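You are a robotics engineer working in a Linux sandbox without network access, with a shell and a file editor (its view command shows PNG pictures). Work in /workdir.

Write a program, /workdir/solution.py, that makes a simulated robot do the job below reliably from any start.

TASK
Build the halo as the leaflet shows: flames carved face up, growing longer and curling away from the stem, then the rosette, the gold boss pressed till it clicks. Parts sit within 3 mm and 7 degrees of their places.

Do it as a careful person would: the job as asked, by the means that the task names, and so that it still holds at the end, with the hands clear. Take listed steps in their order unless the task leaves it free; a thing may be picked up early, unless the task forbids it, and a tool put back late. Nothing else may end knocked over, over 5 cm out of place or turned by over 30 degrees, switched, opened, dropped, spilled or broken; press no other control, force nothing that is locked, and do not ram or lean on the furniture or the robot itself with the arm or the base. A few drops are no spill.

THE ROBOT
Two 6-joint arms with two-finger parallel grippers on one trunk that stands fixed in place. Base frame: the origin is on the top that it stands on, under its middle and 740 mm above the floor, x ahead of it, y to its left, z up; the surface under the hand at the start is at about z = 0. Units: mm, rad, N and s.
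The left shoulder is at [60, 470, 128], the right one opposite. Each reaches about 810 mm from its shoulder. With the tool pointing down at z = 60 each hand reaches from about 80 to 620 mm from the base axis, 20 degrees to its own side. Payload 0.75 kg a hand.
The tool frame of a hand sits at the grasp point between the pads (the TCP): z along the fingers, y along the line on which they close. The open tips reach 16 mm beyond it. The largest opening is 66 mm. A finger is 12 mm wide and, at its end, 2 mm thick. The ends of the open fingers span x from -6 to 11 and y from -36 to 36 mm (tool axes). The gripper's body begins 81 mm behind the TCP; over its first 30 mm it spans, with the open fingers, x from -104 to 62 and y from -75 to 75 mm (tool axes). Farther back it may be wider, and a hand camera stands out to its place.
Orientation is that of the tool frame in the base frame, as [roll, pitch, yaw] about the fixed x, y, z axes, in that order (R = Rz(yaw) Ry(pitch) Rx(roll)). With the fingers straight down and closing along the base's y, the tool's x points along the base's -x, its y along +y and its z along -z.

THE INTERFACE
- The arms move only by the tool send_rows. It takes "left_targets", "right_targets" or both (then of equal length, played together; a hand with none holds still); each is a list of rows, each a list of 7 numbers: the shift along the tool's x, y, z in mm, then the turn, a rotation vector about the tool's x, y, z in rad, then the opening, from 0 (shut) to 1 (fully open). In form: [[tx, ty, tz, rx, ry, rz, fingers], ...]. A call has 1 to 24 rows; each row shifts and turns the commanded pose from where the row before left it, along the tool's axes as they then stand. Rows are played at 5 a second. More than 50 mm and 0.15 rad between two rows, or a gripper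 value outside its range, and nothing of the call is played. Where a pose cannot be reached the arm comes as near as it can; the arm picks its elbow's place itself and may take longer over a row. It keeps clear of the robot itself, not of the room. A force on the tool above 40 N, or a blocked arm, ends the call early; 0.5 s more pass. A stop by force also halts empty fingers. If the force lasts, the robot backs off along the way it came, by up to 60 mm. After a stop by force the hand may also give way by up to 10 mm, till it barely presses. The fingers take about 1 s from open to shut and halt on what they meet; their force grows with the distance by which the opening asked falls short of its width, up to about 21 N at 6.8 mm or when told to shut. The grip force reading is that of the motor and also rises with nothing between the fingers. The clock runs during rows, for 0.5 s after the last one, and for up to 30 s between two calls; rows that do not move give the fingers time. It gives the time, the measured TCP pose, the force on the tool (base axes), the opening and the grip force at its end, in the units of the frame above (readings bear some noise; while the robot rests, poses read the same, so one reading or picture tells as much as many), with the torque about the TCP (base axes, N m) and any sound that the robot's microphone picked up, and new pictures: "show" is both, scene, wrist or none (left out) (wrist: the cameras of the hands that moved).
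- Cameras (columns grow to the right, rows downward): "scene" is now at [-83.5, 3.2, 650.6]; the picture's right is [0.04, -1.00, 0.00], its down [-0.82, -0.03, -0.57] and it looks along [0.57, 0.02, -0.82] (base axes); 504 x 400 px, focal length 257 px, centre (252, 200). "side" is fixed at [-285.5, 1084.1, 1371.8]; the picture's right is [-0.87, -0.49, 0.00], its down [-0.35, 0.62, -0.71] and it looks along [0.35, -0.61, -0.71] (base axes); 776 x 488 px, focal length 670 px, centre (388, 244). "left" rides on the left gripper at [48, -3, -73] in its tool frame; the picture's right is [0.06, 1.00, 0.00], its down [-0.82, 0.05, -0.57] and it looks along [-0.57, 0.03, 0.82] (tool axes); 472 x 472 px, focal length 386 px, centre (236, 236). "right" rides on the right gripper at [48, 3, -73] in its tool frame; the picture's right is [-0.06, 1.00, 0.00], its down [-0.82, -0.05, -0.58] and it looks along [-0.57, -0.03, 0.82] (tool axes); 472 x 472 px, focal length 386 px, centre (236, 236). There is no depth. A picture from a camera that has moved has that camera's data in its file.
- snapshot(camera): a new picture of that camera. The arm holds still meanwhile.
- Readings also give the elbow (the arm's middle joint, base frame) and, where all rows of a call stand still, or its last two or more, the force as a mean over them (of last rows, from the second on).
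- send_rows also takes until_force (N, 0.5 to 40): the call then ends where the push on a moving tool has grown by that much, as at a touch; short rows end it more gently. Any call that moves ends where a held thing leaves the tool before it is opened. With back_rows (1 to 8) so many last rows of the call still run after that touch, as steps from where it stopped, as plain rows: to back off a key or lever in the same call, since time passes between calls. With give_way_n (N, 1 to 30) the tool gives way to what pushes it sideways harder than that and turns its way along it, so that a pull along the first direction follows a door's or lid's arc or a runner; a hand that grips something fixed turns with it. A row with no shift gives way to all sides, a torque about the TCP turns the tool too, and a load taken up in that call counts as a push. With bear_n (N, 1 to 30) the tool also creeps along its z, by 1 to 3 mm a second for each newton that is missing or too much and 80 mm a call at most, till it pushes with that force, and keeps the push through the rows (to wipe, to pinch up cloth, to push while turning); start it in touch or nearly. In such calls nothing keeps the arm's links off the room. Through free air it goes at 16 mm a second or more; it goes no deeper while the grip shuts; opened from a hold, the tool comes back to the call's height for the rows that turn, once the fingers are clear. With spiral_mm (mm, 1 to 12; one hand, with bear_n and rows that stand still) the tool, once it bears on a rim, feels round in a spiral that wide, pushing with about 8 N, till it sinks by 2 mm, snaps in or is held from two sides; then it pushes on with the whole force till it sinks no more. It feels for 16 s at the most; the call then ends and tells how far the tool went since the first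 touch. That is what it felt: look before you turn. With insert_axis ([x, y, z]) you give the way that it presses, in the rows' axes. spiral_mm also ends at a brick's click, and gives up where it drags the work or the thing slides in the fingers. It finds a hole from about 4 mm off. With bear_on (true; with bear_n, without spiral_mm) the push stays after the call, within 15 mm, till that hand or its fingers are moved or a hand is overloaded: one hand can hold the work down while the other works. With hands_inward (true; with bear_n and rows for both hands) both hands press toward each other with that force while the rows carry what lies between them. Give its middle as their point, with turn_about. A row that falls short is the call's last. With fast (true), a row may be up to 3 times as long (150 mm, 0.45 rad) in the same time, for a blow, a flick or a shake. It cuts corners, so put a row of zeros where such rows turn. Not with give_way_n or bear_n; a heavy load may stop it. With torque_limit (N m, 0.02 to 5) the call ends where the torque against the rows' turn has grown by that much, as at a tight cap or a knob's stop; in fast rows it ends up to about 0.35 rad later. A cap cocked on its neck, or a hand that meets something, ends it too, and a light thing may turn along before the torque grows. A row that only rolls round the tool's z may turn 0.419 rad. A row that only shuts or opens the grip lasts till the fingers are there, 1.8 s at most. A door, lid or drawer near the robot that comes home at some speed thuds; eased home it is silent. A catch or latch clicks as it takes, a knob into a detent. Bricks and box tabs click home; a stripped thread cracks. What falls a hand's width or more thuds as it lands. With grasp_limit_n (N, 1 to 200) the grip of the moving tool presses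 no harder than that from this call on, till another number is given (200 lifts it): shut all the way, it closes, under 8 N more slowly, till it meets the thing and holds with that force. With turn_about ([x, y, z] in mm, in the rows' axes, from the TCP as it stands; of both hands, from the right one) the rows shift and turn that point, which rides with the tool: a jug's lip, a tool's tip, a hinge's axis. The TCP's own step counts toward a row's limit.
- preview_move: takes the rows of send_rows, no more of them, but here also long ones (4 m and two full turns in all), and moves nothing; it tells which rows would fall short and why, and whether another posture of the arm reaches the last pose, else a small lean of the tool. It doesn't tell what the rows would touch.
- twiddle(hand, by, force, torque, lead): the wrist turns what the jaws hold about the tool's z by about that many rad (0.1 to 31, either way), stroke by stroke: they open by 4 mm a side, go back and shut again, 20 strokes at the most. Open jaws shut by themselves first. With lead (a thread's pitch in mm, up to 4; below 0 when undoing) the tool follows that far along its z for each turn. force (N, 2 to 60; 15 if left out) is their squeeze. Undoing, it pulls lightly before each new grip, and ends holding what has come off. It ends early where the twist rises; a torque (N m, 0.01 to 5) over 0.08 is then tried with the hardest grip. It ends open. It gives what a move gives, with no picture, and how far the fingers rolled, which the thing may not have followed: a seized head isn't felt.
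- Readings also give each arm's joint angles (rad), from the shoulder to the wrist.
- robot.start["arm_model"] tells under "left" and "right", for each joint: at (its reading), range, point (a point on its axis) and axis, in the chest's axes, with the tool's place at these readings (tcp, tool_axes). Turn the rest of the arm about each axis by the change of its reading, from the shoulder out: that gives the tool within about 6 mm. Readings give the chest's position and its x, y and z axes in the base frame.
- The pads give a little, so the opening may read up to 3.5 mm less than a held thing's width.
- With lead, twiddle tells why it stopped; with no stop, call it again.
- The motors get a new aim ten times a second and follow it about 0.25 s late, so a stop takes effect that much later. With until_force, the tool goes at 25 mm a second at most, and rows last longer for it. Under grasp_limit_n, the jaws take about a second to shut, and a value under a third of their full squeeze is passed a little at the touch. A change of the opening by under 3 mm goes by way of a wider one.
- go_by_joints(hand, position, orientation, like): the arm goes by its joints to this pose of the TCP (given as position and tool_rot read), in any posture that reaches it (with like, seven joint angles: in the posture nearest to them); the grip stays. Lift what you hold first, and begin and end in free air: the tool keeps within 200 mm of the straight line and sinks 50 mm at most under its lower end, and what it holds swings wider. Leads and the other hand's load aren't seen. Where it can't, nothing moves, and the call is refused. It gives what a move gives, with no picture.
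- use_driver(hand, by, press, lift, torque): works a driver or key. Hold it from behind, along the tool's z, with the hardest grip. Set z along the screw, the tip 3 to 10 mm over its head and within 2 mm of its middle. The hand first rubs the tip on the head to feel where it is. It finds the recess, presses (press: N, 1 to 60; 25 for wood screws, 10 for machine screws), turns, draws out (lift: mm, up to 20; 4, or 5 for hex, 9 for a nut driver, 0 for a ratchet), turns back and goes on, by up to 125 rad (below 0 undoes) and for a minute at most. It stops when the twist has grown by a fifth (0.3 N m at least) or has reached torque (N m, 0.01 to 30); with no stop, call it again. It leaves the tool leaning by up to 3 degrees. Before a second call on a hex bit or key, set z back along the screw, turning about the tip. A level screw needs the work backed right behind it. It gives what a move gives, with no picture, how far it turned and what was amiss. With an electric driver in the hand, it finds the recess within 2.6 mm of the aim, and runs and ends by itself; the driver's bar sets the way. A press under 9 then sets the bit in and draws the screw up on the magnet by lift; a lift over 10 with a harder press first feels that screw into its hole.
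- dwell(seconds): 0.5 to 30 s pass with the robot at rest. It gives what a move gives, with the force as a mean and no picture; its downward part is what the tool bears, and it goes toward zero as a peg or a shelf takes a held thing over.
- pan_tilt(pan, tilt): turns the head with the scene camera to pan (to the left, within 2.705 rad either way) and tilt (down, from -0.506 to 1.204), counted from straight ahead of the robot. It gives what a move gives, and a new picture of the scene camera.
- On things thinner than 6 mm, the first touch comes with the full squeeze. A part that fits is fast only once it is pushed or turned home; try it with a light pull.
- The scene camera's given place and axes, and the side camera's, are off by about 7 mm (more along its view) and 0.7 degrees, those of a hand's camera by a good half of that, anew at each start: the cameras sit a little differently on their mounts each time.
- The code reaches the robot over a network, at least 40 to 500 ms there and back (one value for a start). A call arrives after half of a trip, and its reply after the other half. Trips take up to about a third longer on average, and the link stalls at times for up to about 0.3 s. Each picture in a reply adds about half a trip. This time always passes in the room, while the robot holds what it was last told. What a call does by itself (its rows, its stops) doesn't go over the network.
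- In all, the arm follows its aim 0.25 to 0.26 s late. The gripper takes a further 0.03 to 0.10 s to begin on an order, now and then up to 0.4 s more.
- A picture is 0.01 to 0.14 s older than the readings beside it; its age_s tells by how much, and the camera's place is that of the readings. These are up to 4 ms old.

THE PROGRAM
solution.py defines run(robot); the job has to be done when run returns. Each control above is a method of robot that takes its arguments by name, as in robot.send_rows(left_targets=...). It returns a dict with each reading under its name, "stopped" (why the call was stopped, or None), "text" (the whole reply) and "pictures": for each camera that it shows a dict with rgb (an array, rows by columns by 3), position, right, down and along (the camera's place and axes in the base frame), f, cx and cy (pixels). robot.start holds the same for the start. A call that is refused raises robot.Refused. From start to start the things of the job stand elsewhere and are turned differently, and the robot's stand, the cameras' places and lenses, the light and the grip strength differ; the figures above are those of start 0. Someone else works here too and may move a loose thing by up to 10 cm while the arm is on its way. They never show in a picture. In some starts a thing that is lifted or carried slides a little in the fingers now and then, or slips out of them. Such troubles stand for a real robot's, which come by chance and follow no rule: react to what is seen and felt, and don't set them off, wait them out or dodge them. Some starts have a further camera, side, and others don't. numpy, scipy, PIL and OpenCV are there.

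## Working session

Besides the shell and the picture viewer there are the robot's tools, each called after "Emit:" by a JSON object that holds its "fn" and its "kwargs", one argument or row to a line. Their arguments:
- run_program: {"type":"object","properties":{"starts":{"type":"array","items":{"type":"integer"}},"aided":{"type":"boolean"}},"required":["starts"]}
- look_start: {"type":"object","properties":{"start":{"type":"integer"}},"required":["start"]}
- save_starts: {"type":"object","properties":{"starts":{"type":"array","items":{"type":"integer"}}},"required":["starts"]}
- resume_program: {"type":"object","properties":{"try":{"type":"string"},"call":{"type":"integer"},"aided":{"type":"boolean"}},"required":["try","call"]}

Start 0 reads:
time: 0.0
left_position: [395.7, 470.6, 235.4]
left_tool_rot: [-3.14, -0.014, 3.142]
left_wrist_force: [-0.2, 0.5, -0.6]
left_torque: [0.0, 0.02, 0.02]
left_opening: 66.1
left_grip_force: 0.2
left_joint angles: [-0.002, -0.068, 0.0, 1.628, 0.002, 1.599, -0.003]
left_elbow: [97.6, 471.1, 428.9]
right_position: [328.4, -426.3, 240.2]
right_tool_rot: [-3.139, -0.011, -3.14]
right_wrist_force: [0.3, 0.5, 0.0]
right_torque: [-0.02, -0.01, -0.02]
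right_opening: 66.1
right_grip_force: 0.0
right_joint angles: [0.162, -0.281, 0.0, 1.826, -0.002, 1.607, 0.159]
right_elbow: [35.5, -472.0, 430.3]
chest position: [-0.2, 0.1, 128.1]
chest axes: [[1.0, 0.0, 0.0], [0.0, 1.0, 0.0], [0.0, 0.0, 1.0]]
head pan, tilt: [0.042, 0.963]
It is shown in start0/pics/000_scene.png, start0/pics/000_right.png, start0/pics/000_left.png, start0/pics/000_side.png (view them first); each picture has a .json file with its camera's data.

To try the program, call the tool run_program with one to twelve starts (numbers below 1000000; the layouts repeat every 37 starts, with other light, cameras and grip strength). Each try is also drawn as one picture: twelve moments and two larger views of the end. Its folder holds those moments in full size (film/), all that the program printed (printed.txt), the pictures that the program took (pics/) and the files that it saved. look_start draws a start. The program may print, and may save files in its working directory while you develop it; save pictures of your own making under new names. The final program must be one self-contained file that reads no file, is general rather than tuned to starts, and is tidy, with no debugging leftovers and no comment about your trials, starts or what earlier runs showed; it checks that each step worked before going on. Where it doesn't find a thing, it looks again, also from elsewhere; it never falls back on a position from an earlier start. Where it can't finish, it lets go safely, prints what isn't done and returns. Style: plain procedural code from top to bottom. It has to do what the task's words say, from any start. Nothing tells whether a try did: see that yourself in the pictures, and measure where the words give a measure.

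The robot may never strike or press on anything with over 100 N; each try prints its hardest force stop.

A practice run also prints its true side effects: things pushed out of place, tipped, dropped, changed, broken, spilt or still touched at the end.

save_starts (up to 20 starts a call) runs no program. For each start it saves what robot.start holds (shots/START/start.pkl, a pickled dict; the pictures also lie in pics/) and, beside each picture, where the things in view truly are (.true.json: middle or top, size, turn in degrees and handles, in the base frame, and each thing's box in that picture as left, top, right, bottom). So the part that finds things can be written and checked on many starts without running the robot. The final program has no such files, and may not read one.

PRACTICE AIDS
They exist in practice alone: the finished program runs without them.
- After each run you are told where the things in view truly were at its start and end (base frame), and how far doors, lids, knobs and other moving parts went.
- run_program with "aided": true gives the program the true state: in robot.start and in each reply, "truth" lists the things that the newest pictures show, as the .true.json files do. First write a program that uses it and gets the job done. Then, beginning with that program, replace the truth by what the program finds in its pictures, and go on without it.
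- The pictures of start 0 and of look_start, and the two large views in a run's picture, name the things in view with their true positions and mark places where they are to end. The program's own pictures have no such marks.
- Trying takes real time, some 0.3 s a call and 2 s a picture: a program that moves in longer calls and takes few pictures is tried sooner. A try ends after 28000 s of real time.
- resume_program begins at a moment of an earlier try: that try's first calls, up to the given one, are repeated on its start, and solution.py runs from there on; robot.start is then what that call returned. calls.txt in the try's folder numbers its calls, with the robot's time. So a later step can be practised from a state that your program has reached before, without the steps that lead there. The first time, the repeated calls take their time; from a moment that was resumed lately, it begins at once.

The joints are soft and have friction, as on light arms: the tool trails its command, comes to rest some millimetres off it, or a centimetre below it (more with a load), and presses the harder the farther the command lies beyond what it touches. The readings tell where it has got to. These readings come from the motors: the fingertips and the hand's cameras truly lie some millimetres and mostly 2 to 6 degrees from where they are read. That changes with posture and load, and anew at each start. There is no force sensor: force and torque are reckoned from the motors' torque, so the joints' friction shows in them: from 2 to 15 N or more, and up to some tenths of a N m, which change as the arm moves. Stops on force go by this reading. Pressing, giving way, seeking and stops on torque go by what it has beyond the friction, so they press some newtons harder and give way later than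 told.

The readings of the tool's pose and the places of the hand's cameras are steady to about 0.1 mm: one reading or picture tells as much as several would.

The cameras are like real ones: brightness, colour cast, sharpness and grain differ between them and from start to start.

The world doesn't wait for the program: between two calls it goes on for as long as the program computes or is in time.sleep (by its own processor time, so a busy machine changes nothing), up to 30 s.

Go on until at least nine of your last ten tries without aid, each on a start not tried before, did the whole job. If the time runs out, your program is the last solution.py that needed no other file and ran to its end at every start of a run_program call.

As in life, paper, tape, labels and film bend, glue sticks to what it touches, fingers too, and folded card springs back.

```bash
cd /workdir; ls -laR . | head -50; cat start0/pics/*.json; nproc; free -g; python3 -c "import cv2, scipy, numpy; print(cv2.__version__, scipy.__version__, numpy.__version__)"
```

```text
.:
total 16
drwxr-xr-x  4 agent agent 4096 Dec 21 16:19 .
drwxr-xr-x 22 root  root  4096 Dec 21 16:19 ..
drwxr-xr-x  2 agent agent 4096 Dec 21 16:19 pics
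drwxr-xr-x  3 agent agent 4096 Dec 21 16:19 start0

./pics:
total 8
drwxr-xr-x 2 agent agent 4096 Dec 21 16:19 .
drwxr-xr-x 4 agent agent 4096 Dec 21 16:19 ..

./start0:
total 12
drwxr-xr-x 3 agent agent 4096 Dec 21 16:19 .
drwxr-xr-x 4 agent agent 4096 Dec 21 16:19 ..
drwxr-xr-x 2 agent agent 4096 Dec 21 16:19 pics

./start0/pics:
total 1240
drwxr-xr-x 2 agent agent   4096 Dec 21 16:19 .
drwxr-xr-x 3 agent agent   4096 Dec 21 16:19 ..
-rw-r--r-- 1 agent agent    195 Jan  1  1970 000_left.json
-rw-r--r-- 1 agent agent 235999 Jan  1  1970 000_left.png
-rw-r--r-- 1 agent agent    197 Jan  1  1970 000_right.json
-rw-r--r-- 1 agent agent 234173 Jan  1  1970 000_right.png
-rw-r--r-- 1 agent agent    192 Jan  1  1970 000_scene.json
-rw-r--r-- 1 agent agent 284885 Jan  1  1970 000_scene.png
-rw-r--r-- 1 agent agent    198 Jan  1  1970 000_side.json
-rw-r--r-- 1 agent agent 482325 Jan  1  1970 000_side.png
{"position": [348.9, 467.2, 307.8], "right": [-0.0591, 0.9982, -0.0004], "down": [0.8254, 0.049, 0.5625], "along": [0.5615, 0.0329, -0.8268], "f": 386.5, "cx": 236.0, "cy": 236.0, "age_s": 0.137}{"position": [281.5, -424.3, 313.8], "right": [0.058, 0.9983, -0.0041], "down": [0.8227, -0.0455, 0.5666], "along": [0.5655, -0.0363, -0.8239], "f": 386.5, "cx": 236.0, "cy": 236.0, "age_s": 0.116}{"position": [-83.5, 3.2, 650.6], "right": [0.042, -0.9991, 0.0], "down": [-0.8207, -0.0345, -0.5704], "along": [0.5699, 0.0239, -0.8214], "f": 256.9, "cx": 252.0, "cy": 200.0, "age_s": 0.129}{"position": [-285.5, 1084.1, 1371.8], "right": [-0.8705, -0.4922, 0.0], "down": [-0.3486, 0.6165, -0.706], "along": [0.3475, -0.6146, -0.7082], "f": 670.4, "cx": 388.0, "cy": 244.0, "age_s": 0.141}2
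               total        used        free      shared  buff/cache   available
Mem:               3           0           3           0           0           3
Swap:              0           0           0
4.12.0 1.16.1 2.3.5
```

View /workdir/start0/pics/000_scene.png

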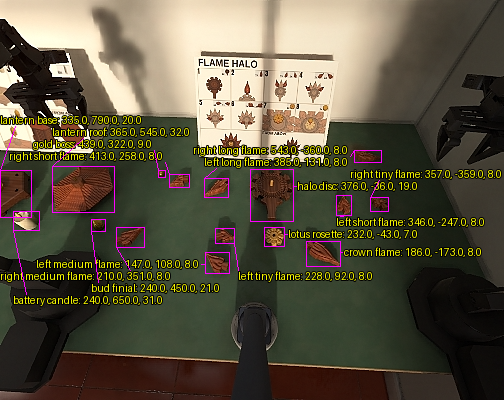

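View /workdir/start0/pics/000_right.png

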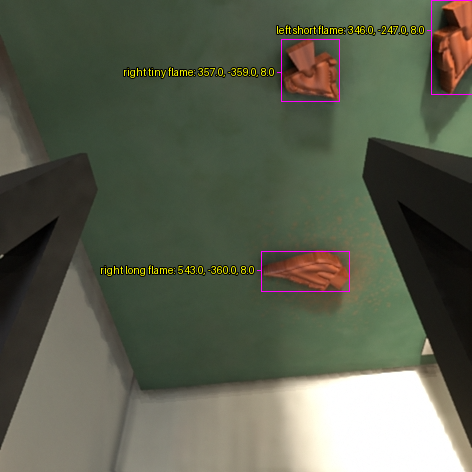

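View /workdir/start0/pics/000_left.png

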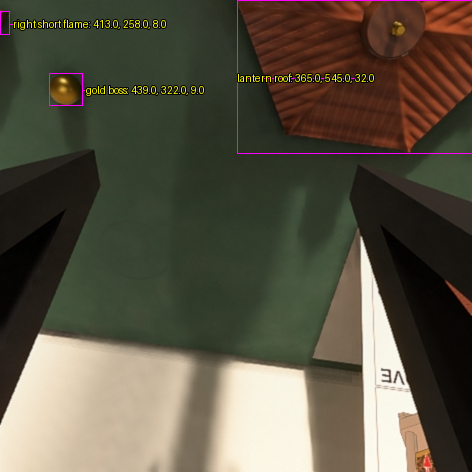

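View /workdir/start0/pics/000_side.png

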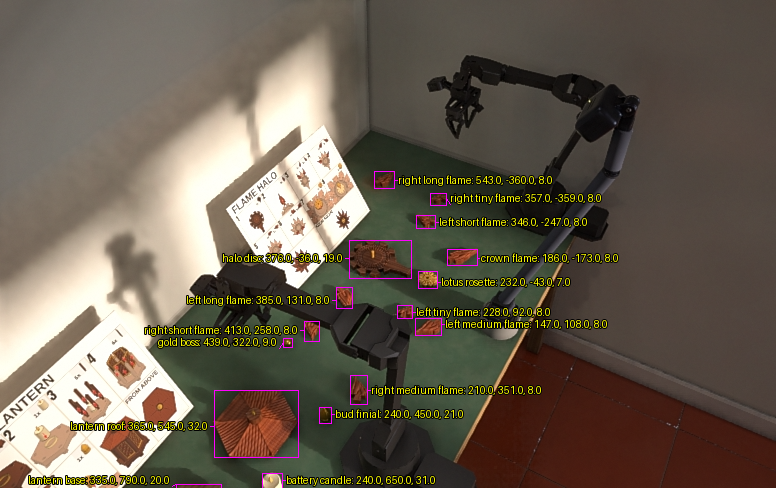

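Emit:
{"fn": "save_starts", "kwargs": {
  "starts": [0,1,2,3,4,5,6,7,8,9,10,11,12,13,14,15,16,17,18,19]
}}

```text
shots/0: start.pkl, pics/000_scene.true.json, pics/000_right.true.json, pics/000_left.true.json, pics/000_side.true.json
shots/1: start.pkl, pics/000_scene.true.json, pics/000_right.true.json, pics/000_left.true.json, pics/000_side.true.json
shots/2: start.pkl, pics/000_scene.true.json, pics/000_right.true.json, pics/000_left.true.json, pics/000_side.true.json
shots/3: start.pkl, pics/000_scene.true.json, pics/000_right.true.json, pics/000_left.true.json, pics/000_side.true.json
shots/4: start.pkl, pics/000_scene.true.json, pics/000_right.true.json, pics/000_left.true.json, pics/000_side.true.json
shots/5: start.pkl, pics/000_scene.true.json, pics/000_right.true.json, pics/000_left.true.json, pics/000_side.true.json
shots/6: start.pkl, pics/000_scene.true.json, pics/000_right.true.json, pics/000_left.true.json, pics/000_side.true.json
shots/7: start.pkl, pics/000_scene.true.json, pics/000_right.true.json, pics/000_left.true.json, pics/000_side.true.json
shots/8: start.pkl, pics/000_scene.true.json, pics/000_right.true.json, pics/000_left.true.json, pics/000_side.true.json
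shots/9: start.pkl, pics/000_scene.true.json, pics/000_right.true.json, pics/000_left.true.json, pics/000_side.true.json
shots/10: start.pkl, pics/000_scene.true.json, pics/000_right.true.json, pics/000_left.true.json, pics/000_side.true.json
shots/11: start.pkl, pics/000_scene.true.json, pics/000_right.true.json, pics/000_left.true.json, pics/000_side.true.json
shots/12: start.pkl, pics/000_scene.true.json, pics/000_right.true.json, pics/000_left.true.json, pics/000_side.true.json
shots/13: start.pkl, pics/000_scene.true.json, pics/000_right.true.json, pics/000_left.true.json, pics/000_side.true.json
shots/14: start.pkl, pics/000_scene.true.json, pics/000_right.true.json, pics/000_left.true.json, pics/000_side.true.json
shots/15: start.pkl, pics/000_scene.true.json, pics/000_right.true.json, pics/000_left.true.json, pics/000_side.true.json
shots/16: start.pkl, pics/000_scene.true.json, pics/000_right.true.json, pics/000_left.true.json, pics/000_side.true.json
shots/17: start.pkl, pics/000_scene.true.json, pics/000_right.true.json, pics/000_left.true.json, pics/000_side.true.json
shots/18: start.pkl, pics/000_scene.true.json, pics/000_right.true.json, pics/000_left.true.json, pics/000_side.true.json
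shots/19: start.pkl, pics/000_scene.true.json, pics/000_right.true.json, pics/000_left.true.json, pics/000_side.true.json
```

Emit:
{"fn": "save_starts", "kwargs": {
  "starts": [20,21,22,23,24,25,26,27,28,29,30,31,32,33,34,35,36]
}}

```text
shots/20: start.pkl, pics/000_scene.true.json, pics/000_right.true.json, pics/000_left.true.json, pics/000_side.true.json
shots/21: start.pkl, pics/000_scene.true.json, pics/000_right.true.json, pics/000_left.true.json, pics/000_side.true.json
shots/22: start.pkl, pics/000_scene.true.json, pics/000_right.true.json, pics/000_left.true.json, pics/000_side.true.json
shots/23: start.pkl, pics/000_scene.true.json, pics/000_right.true.json, pics/000_left.true.json, pics/000_side.true.json
shots/24: start.pkl, pics/000_scene.true.json, pics/000_right.true.json, pics/000_left.true.json, pics/000_side.true.json
shots/25: start.pkl, pics/000_scene.true.json, pics/000_right.true.json, pics/000_left.true.json, pics/000_side.true.json
shots/26: start.pkl, pics/000_scene.true.json, pics/000_right.true.json, pics/000_left.true.json, pics/000_side.true.json
shots/27: start.pkl, pics/000_scene.true.json, pics/000_right.true.json, pics/000_left.true.json, pics/000_side.true.json
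shots/28: start.pkl, pics/000_scene.true.json, pics/000_right.true.json, pics/000_left.true.json, pics/000_side.true.json
shots/29: start.pkl, pics/000_scene.true.json, pics/000_right.true.json, pics/000_left.true.json, pics/000_side.true.json
shots/30: start.pkl, pics/000_scene.true.json, pics/000_right.true.json, pics/000_left.true.json, pics/000_side.true.json
shots/31: start.pkl, pics/000_scene.true.json, pics/000_right.true.json, pics/000_left.true.json, pics/000_side.true.json
shots/32: start.pkl, pics/000_scene.true.json, pics/000_right.true.json, pics/000_left.true.json, pics/000_side.true.json
shots/33: start.pkl, pics/000_scene.true.json, pics/000_right.true.json, pics/000_left.true.json, pics/000_side.true.json
shots/34: start.pkl, pics/000_scene.true.json, pics/000_right.true.json, pics/000_left.true.json, pics/000_side.true.json
shots/35: start.pkl, pics/000_scene.true.json, pics/000_right.true.json, pics/000_left.true.json, pics/000_side.true.json
shots/36: start.pkl, pics/000_scene.true.json, pics/000_right.true.json, pics/000_left.true.json, pics/000_side.true.json
```

```bash
cd /workdir; ls -R shots/0; cat shots/0/pics/000_scene.true.json; python3 -c "
import pickle
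d=pickle.load(open('shots/0/start.pkl','rb'))
for k,v in d.items():
    if k=='pictures':
        for c,p in v.items(): print(c,{a:(b if a!='rgb' else b.shape) for a,b in p.items()})
    else: print(k,v)
"; pip list 2>/dev/null
```

```text
shots/0:
pics
start.pkl

shots/0/pics:
000_left.json
000_left.png
000_left.true.json
000_right.json
000_right.png
000_right.true.json
000_scene.json
000_scene.png
000_scene.true.json
000_side.json
000_side.png
000_side.true.json
{"time_s": 0.0, "things": [{"name": "halo disc", "centre": [376.0, -36.0, 19.0], "size": [137.0, 182.0, 38.0], "yaw": -89.0, "tilt": 0, "foot_top_z": [0.0, 38.0], "box": [250, 169, 293, 221]}, {"name": "crown flame", "centre": [186.0, -173.0, 8.0], "size": [94.0, 40.0, 16.0], "yaw": -125.0, "tilt": 0, "foot_top_z": [0.0, 16.0], "box": [306, 241, 340, 266]}, {"name": "left long flame", "centre": [385.0, 131.0, 8.0], "size": [81.0, 45.0, 16.0], "yaw": 155.0, "tilt": 0, "foot_top_z": [0.0, 16.0], "box": [204, 178, 228, 197]}, {"name": "right long flame", "centre": [543.0, -360.0, 8.0], "size": [81.0, 45.0, 16.0], "yaw": -121.0, "tilt": 0, "foot_top_z": [0.0, 16.0], "box": [354, 150, 381, 162]}, {"name": "left medium flame", "centre": [147.0, 108.0, 8.0], "size": [69.0, 41.0, 16.0], "yaw": 78.0, "tilt": 0, "foot_top_z": [0.0, 16.0], "box": [205, 252, 229, 273]}, {"name": "right medium flame", "centre": [210.0, 351.0, 8.0], "size": [69.0, 41.0, 16.0], "yaw": -70.0, "tilt": 0, "foot_top_z": [0.0, 16.0], "box": [116, 227, 144, 247]}, {"name": "left short flame", "centre": [346.0, -247.0, 8.0], "size": [58.0, 40.0, 16.0], "yaw": 21.0, "tilt": 0, "foot_top_z": [0.0, 16.0], "box": [336, 195, 351, 215]}, {"name": "right short flame", "centre": [413.0, 258.0, 8.0], "size": [58.0, 40.0, 16.0], "yaw": 99.0, "tilt": 0, "foot_top_z":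 [0.0, 16.0], "box": [169, 174, 189, 187]}, {"name": "left tiny flame", "centre": [228.0, 92.0, 8.0], "size": [47.0, 40.0, 16.0], "yaw": -72.0, "tilt": 0, "foot_top_z": [0.0, 16.0], "box": [215, 228, 234, 243]}, {"name": "right tiny flame", "centre": [357.0, -359.0, 8.0], "size": [47.0, 40.0, 16.0], "yaw": 19.0, "tilt": 0, "foot_top_z": [0.0, 16.0], "box": [370, 197, 388, 211]}, {"name": "lotus rosette", "centre": [232.0, -43.0, 7.0], "size": [52.0, 52.0, 13.0], "yaw": 48.0, "tilt": 0, "foot_top_z": [0.0, 13.0], "box": [264, 227, 284, 246]}, {"name": "gold boss", "centre": [439.0, 322.0, 9.0], "size": [22.0, 22.0, 17.0], "yaw": -112.0, "tilt": 0, "foot_top_z": [0.0, 17.0], "box": [158, 170, 165, 177]}, {"name": "lantern roof", "centre": [365.0, 545.0, 32.0], "size": [190.0, 165.0, 63.0], "yaw": -90.0, "tilt": 0, "foot_top_z": [0.0, 63.0], "box": [52, 166, 114, 212]}, {"name": "bud finial", "centre": [240.0, 450.0, 21.0], "size": [28.0, 27.0, 41.0], "yaw": -90.0, "tilt": 0, "foot_top_z": [0.0, 41.0], "box": [91, 219, 105, 231]}, {"name": "battery candle", "centre": [240.0, 650.0, 31.0], "size": [38.0, 38.0, 62.0], "yaw": -90.0, "tilt": 0, "foot_top_z": [0.0, 62.0], "box": [13, 211, 39, 230]}, {"name": "lantern base", "centre": [335.0, 790.0, 20.0], "size": [174.0, 151.0, 40.0], "yaw": -90.0, "tilt": 0, "foot_top_z": [0.0, 40.0], "box": [0, 170, 31, 217]}]}stopped None
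text time: 0.0
left_position: [395.7, 470.6, 235.4]
left_tool_rot: [-3.14, -0.014, 3.142]
left_wrist_force: [-0.2, 0.5, -0.6]
left_torque: [0.0, 0.02, 0.02]
left_opening: 66.1
left_grip_force: 0.2
left_joint angles: [-0.002, -0.068, 0.0, 1.628, 0.002, 1.599, -0.003]
left_elbow: [97.6, 471.1, 428.9]
right_position: [328.4, -426.3, 240.2]
right_tool_rot: [-3.139, -0.011, -3.14]
right_wrist_force: [0.3, 0.5, 0.0]
right_torque: [-0.02, -0.01, -0.02]
right_opening: 66.1
right_grip_force: 0.0
right_joint angles: [0.162, -0.281, 0.0, 1.826, -0.002, 1.607, 0.159]
right_elbow: [35.5, -472.0, 430.3]
chest position: [-0.2, 0.1, 128.1]
chest axes: [[1.0, 0.0, 0.0], [0.0, 1.0, 0.0], [0.0, 0.0, 1.0]]
head pan, tilt: [0.042, 0.963]
time 0.0
left_position [395.7, 470.6, 235.4]
left_tool_rot [-3.14, -0.014, 3.142]
left_wrist_force [-0.2, 0.5, -0.6]
left_torque [0.0, 0.02, 0.02]
left_opening 66.1
left_grip_force 0.2
left_joint angles [-0.002, -0.068, 0.0, 1.628, 0.002, 1.599, -0.003]
left_elbow [97.6, 471.1, 428.9]
right_position [328.4, -426.3, 240.2]
right_tool_rot [-3.139, -0.011, -3.14]
right_wrist_force [0.3, 0.5, 0.0]
right_torque [-0.02, -0.01, -0.02]
right_opening 66.1
right_grip_force 0.0
right_joint angles [0.162, -0.281, 0.0, 1.826, -0.002, 1.607, 0.159]
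right_elbow [35.5, -472.0, 430.3]
chest position [-0.2, 0.1, 128.1]
chest axes [[1.0, 0.0, 0.0], [0.0, 1.0, 0.0], [0.0, 0.0, 1.0]]
head pan, tilt [0.042, 0.963]
scene {'position': array([-83.5,   3.2, 650.6]), 'right': array([ 0.042 , -0.9991,  0.    ]), 'down': array([-0.8207, -0.0345, -0.5704]), 'along': array([ 0.5699,  0.0239, -0.8214]), 'f': 256.9, 'cx': 252.0, 'cy': 200.0, 'age_s': 0.129, 'rgb': (400, 504, 3)}
right {'position': array([ 281.5, -424.3,  313.8]), 'right': array([ 0.058 ,  0.9983, -0.0041]), 'down': array([ 0.8227, -0.0455,  0.5666]), 'along': array([ 0.5655, -0.0363, -0.8239]), 'f': 386.5, 'cx': 236.0, 'cy': 236.0, 'age_s': 0.116, 'rgb': (472, 472, 3)}
left {'position': array([348.9, 467.2, 307.8]), 'right': array([-5.910e-02,  9.982e-01, -4.000e-04]), 'down': array([0.8254, 0.049 , 0.5625]), 'along': array([ 0.5615,  0.0329, -0.8268]), 'f': 386.5, 'cx': 236.0, 'cy': 236.0, 'age_s': 0.137, 'rgb': (472, 472, 3)}
side {'position': array([-285.5, 1084.1, 1371.8]), 'right': array([-0.8705, -0.4922,  0.    ]), 'down': array([-0.3486,  0.6165, -0.706 ]), 'along': array([ 0.3475, -0.6146, -0.7082]), 'f': 670.4, 'cx': 388.0, 'cy': 244.0, 'age_s': 0.141, 'rgb': (488, 776, 3)}
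arm_model {'left': {'at': [-0.00244, -0.06894, 0.0, 1.62787, 0.0014, 1.59802, -0.00367], 'range': [[-3.05433, 3.05433], [-1.81514, 1.22173], [0.0, 0.0], [0.03491, 3.10669], [-3.05433, 3.05433], [-1.8326, 2.19911], [-3.05433, 3.05433]], 'point': [[60.0, 470.0, -48.0], [60.0, 470.0, 0.0], [60.0, 470.0, 0.0], [98.7, 470.1, 303.4], [298.7, 470.6, 305.8], [398.7, 470.8, 307.0], [397.1, 470.7, 202.2]], 'axis': [[0.0, 0.0, -1.0], [-0.0024, 1.0, 0.0], [0.0, 0.0, 0.0], [-0.0024, 1.0, 0.0], [-0.9999, -0.0024, -0.0118], [-0.0024, 1.0, -0.0014], [0.0155, 0.0014, 0.9999]], 'slides': [False, False, False, False, False, False, False], 'tcp': [395.7, 470.5, 107.3], 'tool_axes': [[-0.9999, 0.0005, 0.0147], [0.0005, 1.0, -0.0014], [-0.0147, -0.0014, -0.9999]]}, 'right': {'at': [0.16249, -0.2803, 0.0, 1.82614, -0.00192, 1.60727, 0.15952], 'range': [[-3.05433, 3.05433], [-1.81514, 1.22173], [0.0, 0.0], [0.03491, 3.10669], [-3.05433, 3.05433], [-1.8326, 2.19911], [-3.05433, 3.05433]], 'point': [[60.0, -470.0, -48.0], [60.0, -470.0, 0.0], [60.0, -470.0, 0.0], [34.6, -474.2, 304.8], [231.9, -441.8, 309.8], [330.5, -425.7, 312.3], [329.4, -426.1, 207.5]], 'axis': [[0.0, 0.0, 1.0], [-0.1617, 0.9868, 0.0], [0.0, 0.0, 0.0], [-0.1617, 0.9868, 0.0], [0.9865, 0.1617, 0.0249], [-0.1617, 0.9868, -0.0019], [-0.011, -0.0038, -0.9999]], 'slides': [False, False, False, False, False, False, False], 'tcp': [328.4, -426.4, 112.5], 'tool_axes': [[-0.9999, -0.002, 0.0102], [-0.002, 1.0, -0.0037], [-0.0102, -0.0038, -0.9999]]}}
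```

```bash
cd /workdir; mkdir -p v; python3 -c "
from PIL import Image
im=Image.open('shots/0/pics/000_scene.png'); print(im.size)
im.crop((180,40,350,170)).resize((1360,1040),Image.BICUBIC).save('v/leaf.png')
im.resize((1512,1200),Image.BICUBIC).save('v/sc.png')
"
python3 - <<'E'
import json,glob
for s in range(37):
    t={}
    for f in glob.glob(f'/workdir/shots/{s}/pics/*.true.json'):
        for th in json.load(open(f))['things']: t[th['name']]=th
    print(s, len(glob.glob(f'/workdir/shots/{s}/pics/*.true.json')), ' | '.join(f"{''.join(w[0] for w in n.split())} {t[n]['centre'][0]:.0f},{t[n]['centre'][1]:.0f},{t[n]['yaw']:.0f}{'T%d'%t[n]['tilt'] if t[n]['tilt'] else ''}" for n in sorted(t)))
E
```

```text
(504, 400)
0 4 bc 240,650,-90 | bf 240,450,-90 | cf 186,-173,-125 | gb 439,322,-112 | hd 376,-36,-89 | lb 335,790,-90 | lr 365,545,-90 | llf 385,131,155 | lmf 147,108,78 | lsf 346,-247,21 | ltf 228,92,-72 | lr 232,-43,48 | rlf 543,-360,-121 | rmf 210,351,-70 | rsf 413,258,99 | rtf 357,-359,19
1 4 cf 157,-110,72 | gb 375,131,79 | hd 319,-10,-90 | hl 619,-10,-90 | llf 455,149,94 | lmf 136,5,-163 | lsf 469,-71,64 | ltf 329,324,51 | lr 206,-233,-157 | rlf 351,-167,50 | rmf 449,342,106 | rsf 174,129,9 | rtf 277,-357,128
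2 4 cf 106,-60,179 | gb 183,84,-152 | hd 320,-10,-85 | hl 619,-10,-90 | llf 405,261,172 | lmf 220,316,9 | lsf 395,-211,66 | ltf 510,355,43 | lr 156,-250,150 | rlf 472,8,69 | rmf 218,228,138 | rsf 406,125,106 | rtf 353,-134,-78
3 4 cf 99,-288,94 | gb 284,174,169 | hd 400,-36,-179 | hl 612,43,-91 | llf 396,157,86 | lmf 326,354,97 | lsf 278,-329,166 | ltf 187,286,-35 | lr 547,-307,-155 | rlf 104,-66,33 | rmf 161,33,45 | rsf 450,328,116 | rtf 277,-34,38
4 4 cf 383,-257,104 | gb 133,46,-29 | hd 273,39,-90 | hl 534,-2,-92 | llf 343,178,29 | lmf 472,390,-12 | lsf 69,-279,-113 | ltf 157,249,-47 | lr 193,-114,19 | rlf 286,-246,141 | rmf 243,235,78 | rsf 393,312,126 | rtf 266,-91,-92
5 4 bc 240,650,-90 | bf 240,450,-90 | cf 443,-141,-166 | hd 319,-10,-90 | lb 335,790,-90 | ll 618,790,-90 | lr 365,545,-90 | llf 389,144,-36 | lmf 467,277,147 | lsf 408,-227,-90 | ltf 344,350,-119 | lr 328,-233,-62 | rlf 263,-394,9 | rmf 336,-132,-78 | rsf 256,113,105 | rtf 160,-104,22
6 4 cf 446,-379,-19 | gb 491,298,-177 | hd 363,-49,137 | hl 596,-10,-89 | llf 385,171,-90 | lmf 405,271,-154 | lsf 191,-340,67 | ltf 88,146,170 | lr 176,-107,-143 | rlf 600,-271,-9 | rmf 188,79,-169 | rsf 203,347,7 | rtf 99,-229,170
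7 4 cf 163,-38,-141 | gb 163,114,92 | hd 332,51,-87 | hl 576,-44,-91 | llf 214,286,171 | lmf 455,397,-177 | lsf 419,-357,-171 | ltf 347,217,-47 | lr 317,-307,11 | rlf 328,-159,101 | rmf 101,71,-69 | rsf 221,392,-165 | rtf 167,-189,166
8 4 cf 549,-287,-35 | gb 189,77,-105 | hd 174,-110,-162 | hl 616,-15,-89 | llf 421,44,169 | lmf 281,125,-25 | lsf 235,-277,8 | ltf 509,302,-125 | lr 431,-154,150 | rlf 326,-245,-174 | rmf 375,-51,-32 | rsf 386,220,-128 | rtf 263,-351,-46
9 4 bc 240,650,-90 | bf 240,450,-90 | cf 137,-314,121 | gb 343,81,86 | hd 185,-23,82 | lb 335,790,-90 | lr 365,545,-90 | llf 117,306,116 | lmf 431,74,28 | lsf 467,-418,67 | ltf 421,332,-51 | lr 409,-250,86 | rlf 390,-32,1 | rmf 277,149,-126 | rsf 129,186,-44 | rtf 327,-240,94
10 4 cf 419,-426,176 | gb 216,-131,-126 | hd 322,62,-102 | hl 552,-60,-86 | llf 159,82,-109 | lmf 302,247,173 | lsf 395,-321,97 | ltf 568,238,-158 | lr 317,-325,-69 | rlf 384,-144,104 | rmf 170,215,-178 | rsf 157,311,-68 | rtf 300,-187,-41
11 4 cf 291,-476,174 | gb 239,98,-104 | hd 390,-2,-102 | hl 609,-7,-90 | llf 385,183,135 | lmf 573,267,-45 | lsf 349,-193,-100 | ltf 362,302,89 | lr 81,-213,144 | rlf 148,-67,-35 | rmf 364,372,175 | rsf 487,325,-82 | rtf 250,-146,63
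12 4 bf 190,400,-90 | cf 196,-348,9 | gb 387,106,50 | hd 334,-50,-29 | hl 569,-60,-90 | llf 119,67,148 | lmf 288,156,100 | lsf 33,-108,-169 | ltf 512,249,-20 | lr 310,-270,-40 | rlf 131,-55,44 | rmf 225,237,-10 | rsf 126,198,-15 | rtf 184,-168,-24
13 4 cf 152,-140,-145 | gb 445,298,-110 | hd 262,15,105 | hl 619,-10,-90 | llf 227,353,-130 | lmf 389,216,137 | lsf 370,-407,168 | ltf 515,280,31 | lr 420,-215,168 | rlf 304,-187,-97 | rmf 173,166,-33 | rsf 297,213,138 | rtf 558,-292,-163
14 4 cf 183,-369,-154 | gb 410,196,-35 | hd 215,74,-71 | hl 619,-10,-90 | llf 397,105,-131 | lmf 328,267,82 | lsf 346,-274,18 | ltf 267,357,110 | lr 418,-168,-43 | rlf 536,-310,-168 | rmf 425,-13,-110 | rsf 462,384,51 | rtf 290,-183,106
15 4 cf 323,-442,-98 | gb 187,384,-151 | hd 187,5,172 | hl 552,7,-90 | llf 333,330,-132 | lmf 364,120,-68 | lsf 327,-193,-68 | ltf 239,173,81 | lr 431,-306,-113 | rlf 380,-35,-121 | rmf 76,211,-177 | rsf 452,384,-98 | rtf 235,-136,-167
16 4 cf 115,-155,57 | gb 497,327,35 | hd 288,-15,-93 | hl 579,-65,-101 | llf 191,343,-118 | lmf 134,153,-140 | lsf 378,-190,-96 | ltf 235,132,-165 | lr 506,-440,159 | rlf 250,-140,17 | rmf 393,268,-68 | rsf 365,137,23 | rtf 209,-334,-36
17 4 bc 190,650,-90 | bf 190,450,-90 | cf 134,-180,-97 | gb 82,21,169 | hd 260,27,85 | ll 568,790,-90 | lr 315,545,-90 | llf 335,320,-13 | lmf 320,222,116 | lsf 379,-188,84 | ltf 164,253,-137 | lr 410,2,-73 | rlf 123,-302,-111 | rmf 243,-210,-81 | rsf 196,172,111 | rtf 312,-303,30
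18 4 bc 240,650,-90 | bf 240,450,-90 | cf 468,-450,-95 | gb 265,-186,-144 | hd 152,42,169 | lb 335,790,-90 | lr 365,545,-90 | llf 372,265,-152 | lmf 269,379,25 | lsf 305,-358,1 | ltf 198,238,88 | lr 381,-202,112 | rlf 414,-302,159 | rmf 366,77,-106 | rsf 313,-21,-97 | rtf 447,-102,159
19 4 bf 240,450,-90 | cf 272,-306,-35 | gb 276,290,-64 | hd 267,33,-103 | hl 610,-43,-87 | llf 552,283,125 | lmf 396,204,-125 | lsf 132,-225,-73 | ltf 192,207,101 | lr 163,-115,-134 | rlf 432,24,58 | rmf 343,-161,-107 | rsf 350,381,108 | rtf 434,-195,36
20 4 bc 240,600,-90 | bf 240,400,-90 | cf 352,-446,122 | gb 351,-79,89 | hd 216,-131,1 | ll 618,740,-90 | lr 365,495,-90 | llf 272,91,121 | lmf 354,319,158 | lsf 305,-293,128 | ltf 396,103,-125 | lr 440,-295,-76 | rlf 381,-179,-91 | rmf 96,-8,-95 | rsf 376,188,-155 | rtf 70,-268,-158
21 4 bc 240,650,-90 | bf 240,450,-90 | cf 88,-242,-105 | gb 160,71,154 | hd 317,-9,25 | ll 619,790,-90 | lr 365,545,-90 | llf 339,166,56 | lmf 526,266,38 | lsf 346,-341,17 | ltf 471,-37,-49 | lr 254,-298,33 | rlf 449,-224,30 | rmf 166,282,76 | rsf 433,338,-34 | rtf 402,-412,169
22 4 cf 543,-388,-19 | gb 186,-33,53 | hd 358,7,151 | hl 619,51,-89 | llf 191,104,-48 | lmf 317,222,-85 | lsf 116,-103,-158 | ltf 399,371,-78 | lr 515,-237,160 | rlf 409,-190,99 | rmf 416,194,-70 | rsf 205,230,101 | rtf 318,-219,-47
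23 4 cf 174,-81,-158 | gb 164,263,-78 | hd 390,-55,9 | hl 619,-10,-90 | llf 184,96,0 | lmf 295,170,-1 | lsf 328,-350,-119 | ltf 372,383,-91 | lr 517,-371,-33 | rlf 184,-3,-4 | rmf 288,88,13 | rsf 433,277,-49 | rtf 270,-159,98
24 4 bc 240,650,-90 | bf 240,450,-90 | cf 264,-248,-145 | gb 302,144,-9 | hd 230,-18,-52 | ll 618,790,-90 | lr 365,545,-90 | llf 179,311,-88 | lmf 370,272,-138 | lsf 338,-360,126 | ltf 401,91,60 | lr 432,-51,134 | rlf 434,-301,-78 | rmf 183,173,-24 | rsf 278,296,-149 | rtf 453,-149,11
25 4 bc 240,650,-90 | bf 240,450,-90 | cf 377,-303,-46 | gb 383,360,-13 | hd 191,37,142 | lb 335,790,-90 | lr 365,545,-90 | llf 354,50,79 | lmf 321,228,-111 | lsf 337,-403,-73 | ltf 157,224,27 | lr 362,-78,33 | rlf 438,-184,58 | rmf 459,-1,-175 | rsf 429,145,71 | rtf 273,-182,106
26 4 cf 95,-293,118 | gb 299,97,-174 | hd 254,-63,-2 | hl 559,9,-90 | llf 400,95,-101 | lmf 253,295,53 | lsf 378,-142,120 | ltf 378,206,-123 | lr 415,-328,139 | rlf 90,58,96 | rmf 234,103,62 | rsf 163,205,32 | rtf 187,-219,84
27 4 bc 190,650,-90 | bf 190,450,-90 | cf 425,-365,38 | gb 189,351,-10 | hd 323,-23,80 | ll 568,790,-90 | lr 315,545,-90 | llf 353,125,164 | lmf 194,253,171 | lsf 276,-465,157 | ltf 39,293,91 | lr 139,-196,-95 | rlf 314,-228,-72 | rmf 183,129,56 | rsf 325,248,-104 | rtf 99,7,144
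28 4 cf 279,-342,96 | gb 456,13,177 | hd 295,1,-96 | hl 601,-3,-90 | llf 242,168,-42 | lmf 425,255,-105 | lsf 298,-160,-166 | ltf 450,152,10 | lr 207,-178,-52 | rlf 457,-348,-163 | rmf 161,341,50 | rsf 334,129,174 | rtf 436,-139,-98
29 4 cf 417,-284,82 | gb 428,61,-179 | hd 299,-54,94 | hl 589,-43,-88 | llf 222,146,138 | lmf 480,289,81 | lsf 285,-226,152 | ltf 346,117,92 | lr 433,-179,62 | rlf 84,-81,109 | rmf 400,388,93 | rsf 122,144,64 | rtf 188,-234,-61
30 4 bc 240,650,-90 | bf 240,450,-90 | cf 346,-435,-28 | gb 183,138,-7 | hd 221,-49,-77 | lb 335,790,-90 | lr 365,545,-90 | llf 276,296,-107 | lmf 233,81,179 | lsf 208,-196,-95 | ltf 433,14,30 | lr 428,-294,90 | rlf 333,-258,-68 | rmf 355,149,32 | rsf 58,197,-42 | rtf 394,-137,-125
31 4 bc 240,650,-90 | bf 240,450,-90 | cf 278,-466,-70 | gb 356,305,-90 | hd 218,-30,-146 | lb 335,790,-90 | lr 365,545,-90 | llf 416,77,-36 | lmf 323,402,17 | lsf 273,-333,-149 | ltf 435,264,-18 | lr 371,-491,164 | rlf 583,-321,-127 | rmf 337,203,159 | rsf 281,125,-167 | rtf 300,-239,-7
32 4 cf 251,-396,-47 | gb 228,342,-54 | hd 176,41,162 | hl 619,-10,-90 | llf 447,248,-139 | lmf 439,-3,-125 | lsf 111,-197,-55 | ltf 469,380,-85 | lr 424,-380,52 | rlf 402,-196,3 | rmf 349,14,174 | rsf 329,239,-43 | rtf 449,-94,9
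33 4 bc 240,650,-90 | bf 240,450,-90 | cf 328,-398,168 | gb 329,271,-80 | hd 324,-31,-136 | lb 335,790,-90 | lr 365,545,-90 | llf 391,160,86 | lmf 437,334,41 | lsf 287,-203,-16 | ltf 248,148,128 | lr 407,-200,-58 | rlf 153,-226,-137 | rmf 196,254,-125 | rsf 97,26,-151 | rtf 460,-352,105
34 4 cf 117,-320,85 | gb 405,-127,-13 | hd 224,-45,-105 | hl 557,-99,-93 | llf 372,121,159 | lmf 149,180,-132 | lsf 382,-256,91 | ltf 381,-16,101 | lr 350,-469,60 | rlf 241,-349,155 | rmf 250,118,87 | rsf 368,230,-91 | rtf 176,-230,-167
35 4 bc 240,450,-90 | cf 372,-534,-179 | gb 181,205,12 | hd 133,-112,91 | lb 335,590,-90 | ll 619,590,-90 | lr 365,345,-90 | llf 464,-4,-162 | lmf 222,19,-114 | lsf 379,-358,-176 | ltf 451,-86,130 | lr 131,-237,37 | rlf 325,-265,88 | rmf 579,51,179 | rsf 366,20,66 | rtf 288,-165,-133
36 4 cf 132,-202,-105 | gb 579,263,163 | hd 277,6,69 | hl 619,-10,-90 | llf 356,170,92 | lmf 261,332,-81 | lsf 237,-323,170 | ltf 455,214,142 | lr 330,-175,130 | rlf 447,14,39 | rmf 185,202,-128 | rsf 344,298,-45 | rtf 486,-320,-158
```

View /workdir/v/leaf.png

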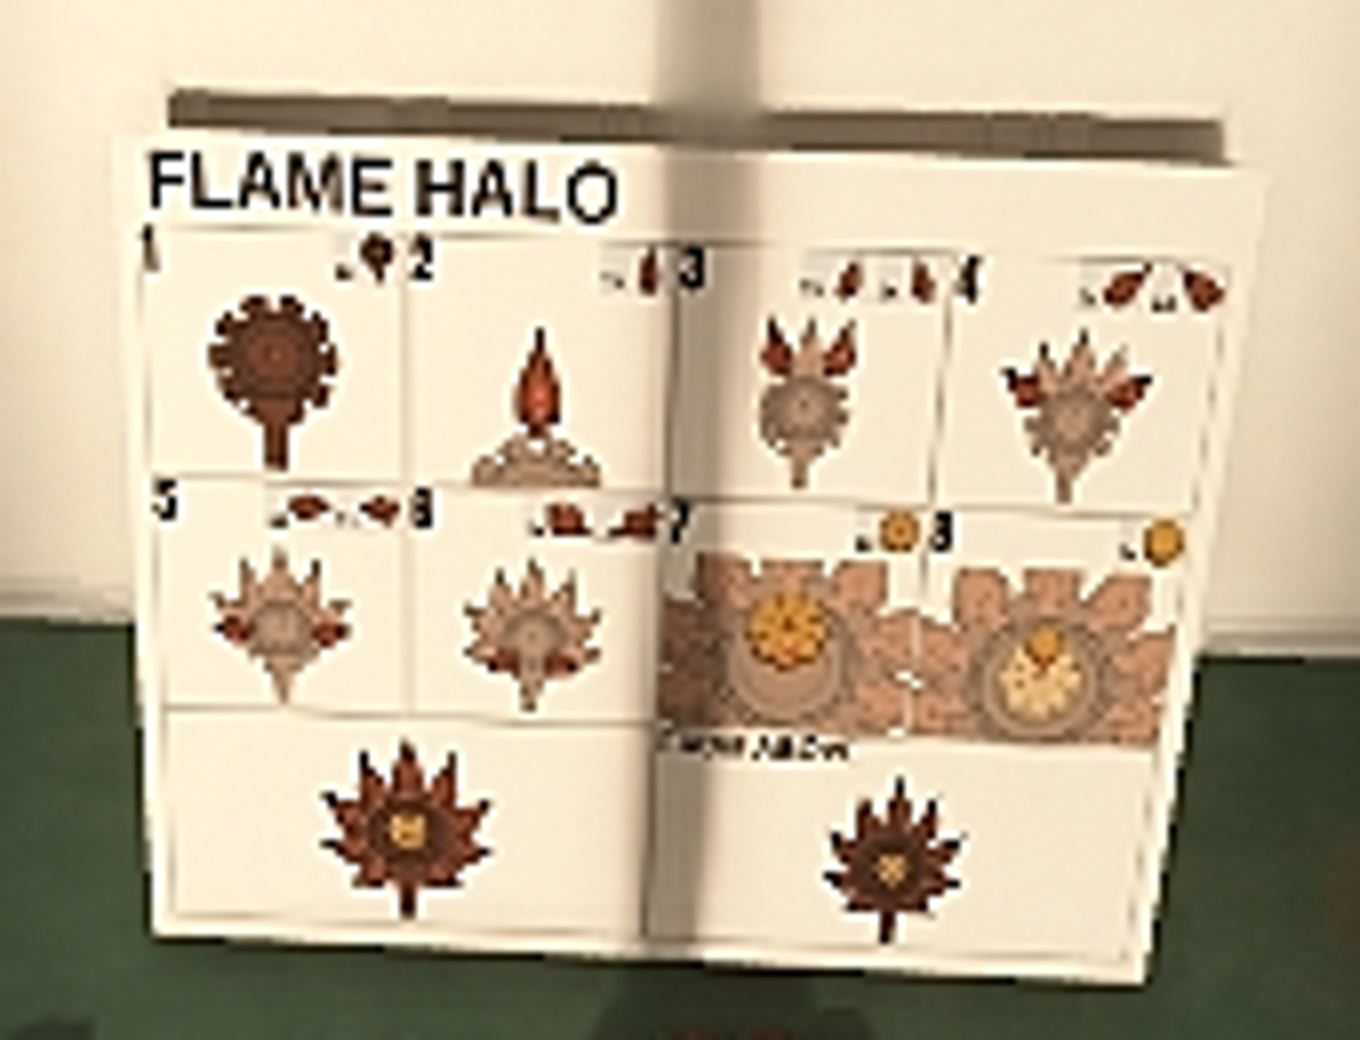

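View /workdir/v/sc.png

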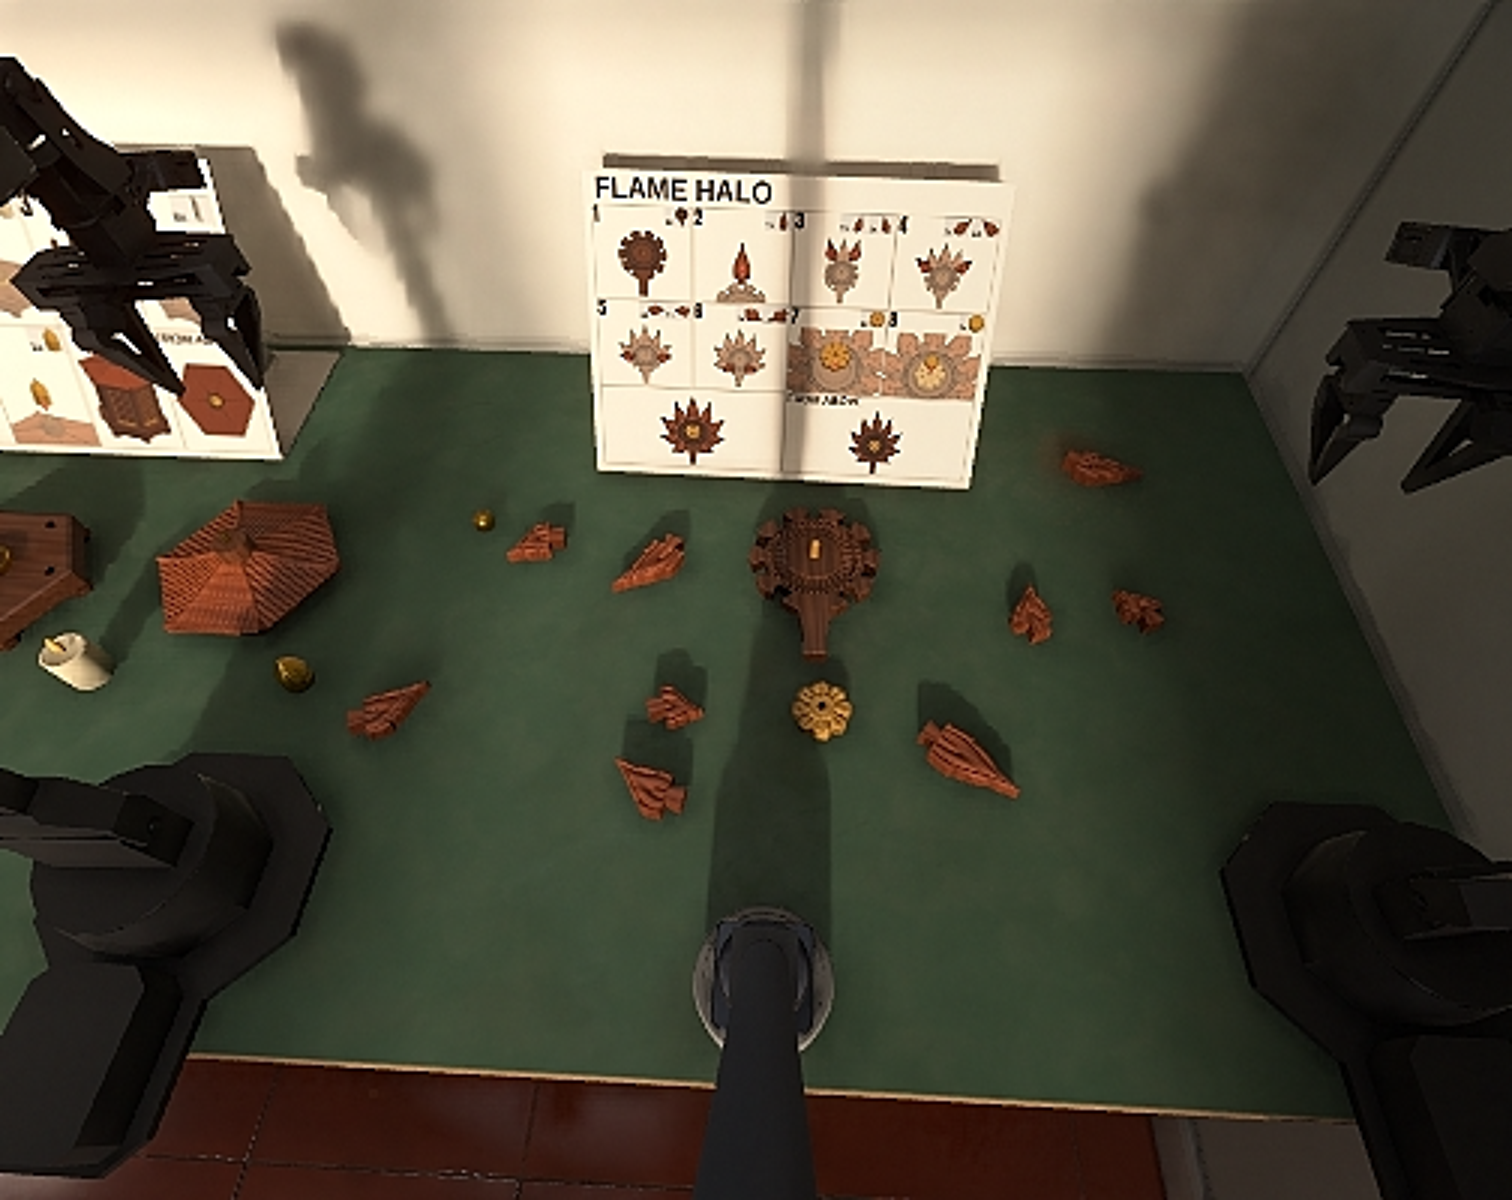

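```bash
cd /workdir; python3 -c "
from PIL import Image, ImageDraw
for k in range(3):
    M=Image.new('RGB',(504*4,400*3))
    for i in range(12):
        s=1+k*12+i
        im=Image.open(f'shots/{s}/pics/000_scene.png').convert('RGB'); ImageDraw.Draw(im).text((5,385),str(s),fill='yellow')
        M.paste(im,((i%4)*504,(i//4)*400))
    M.save(f'v/m{k}.png')
"
```

```text
(no output)
```

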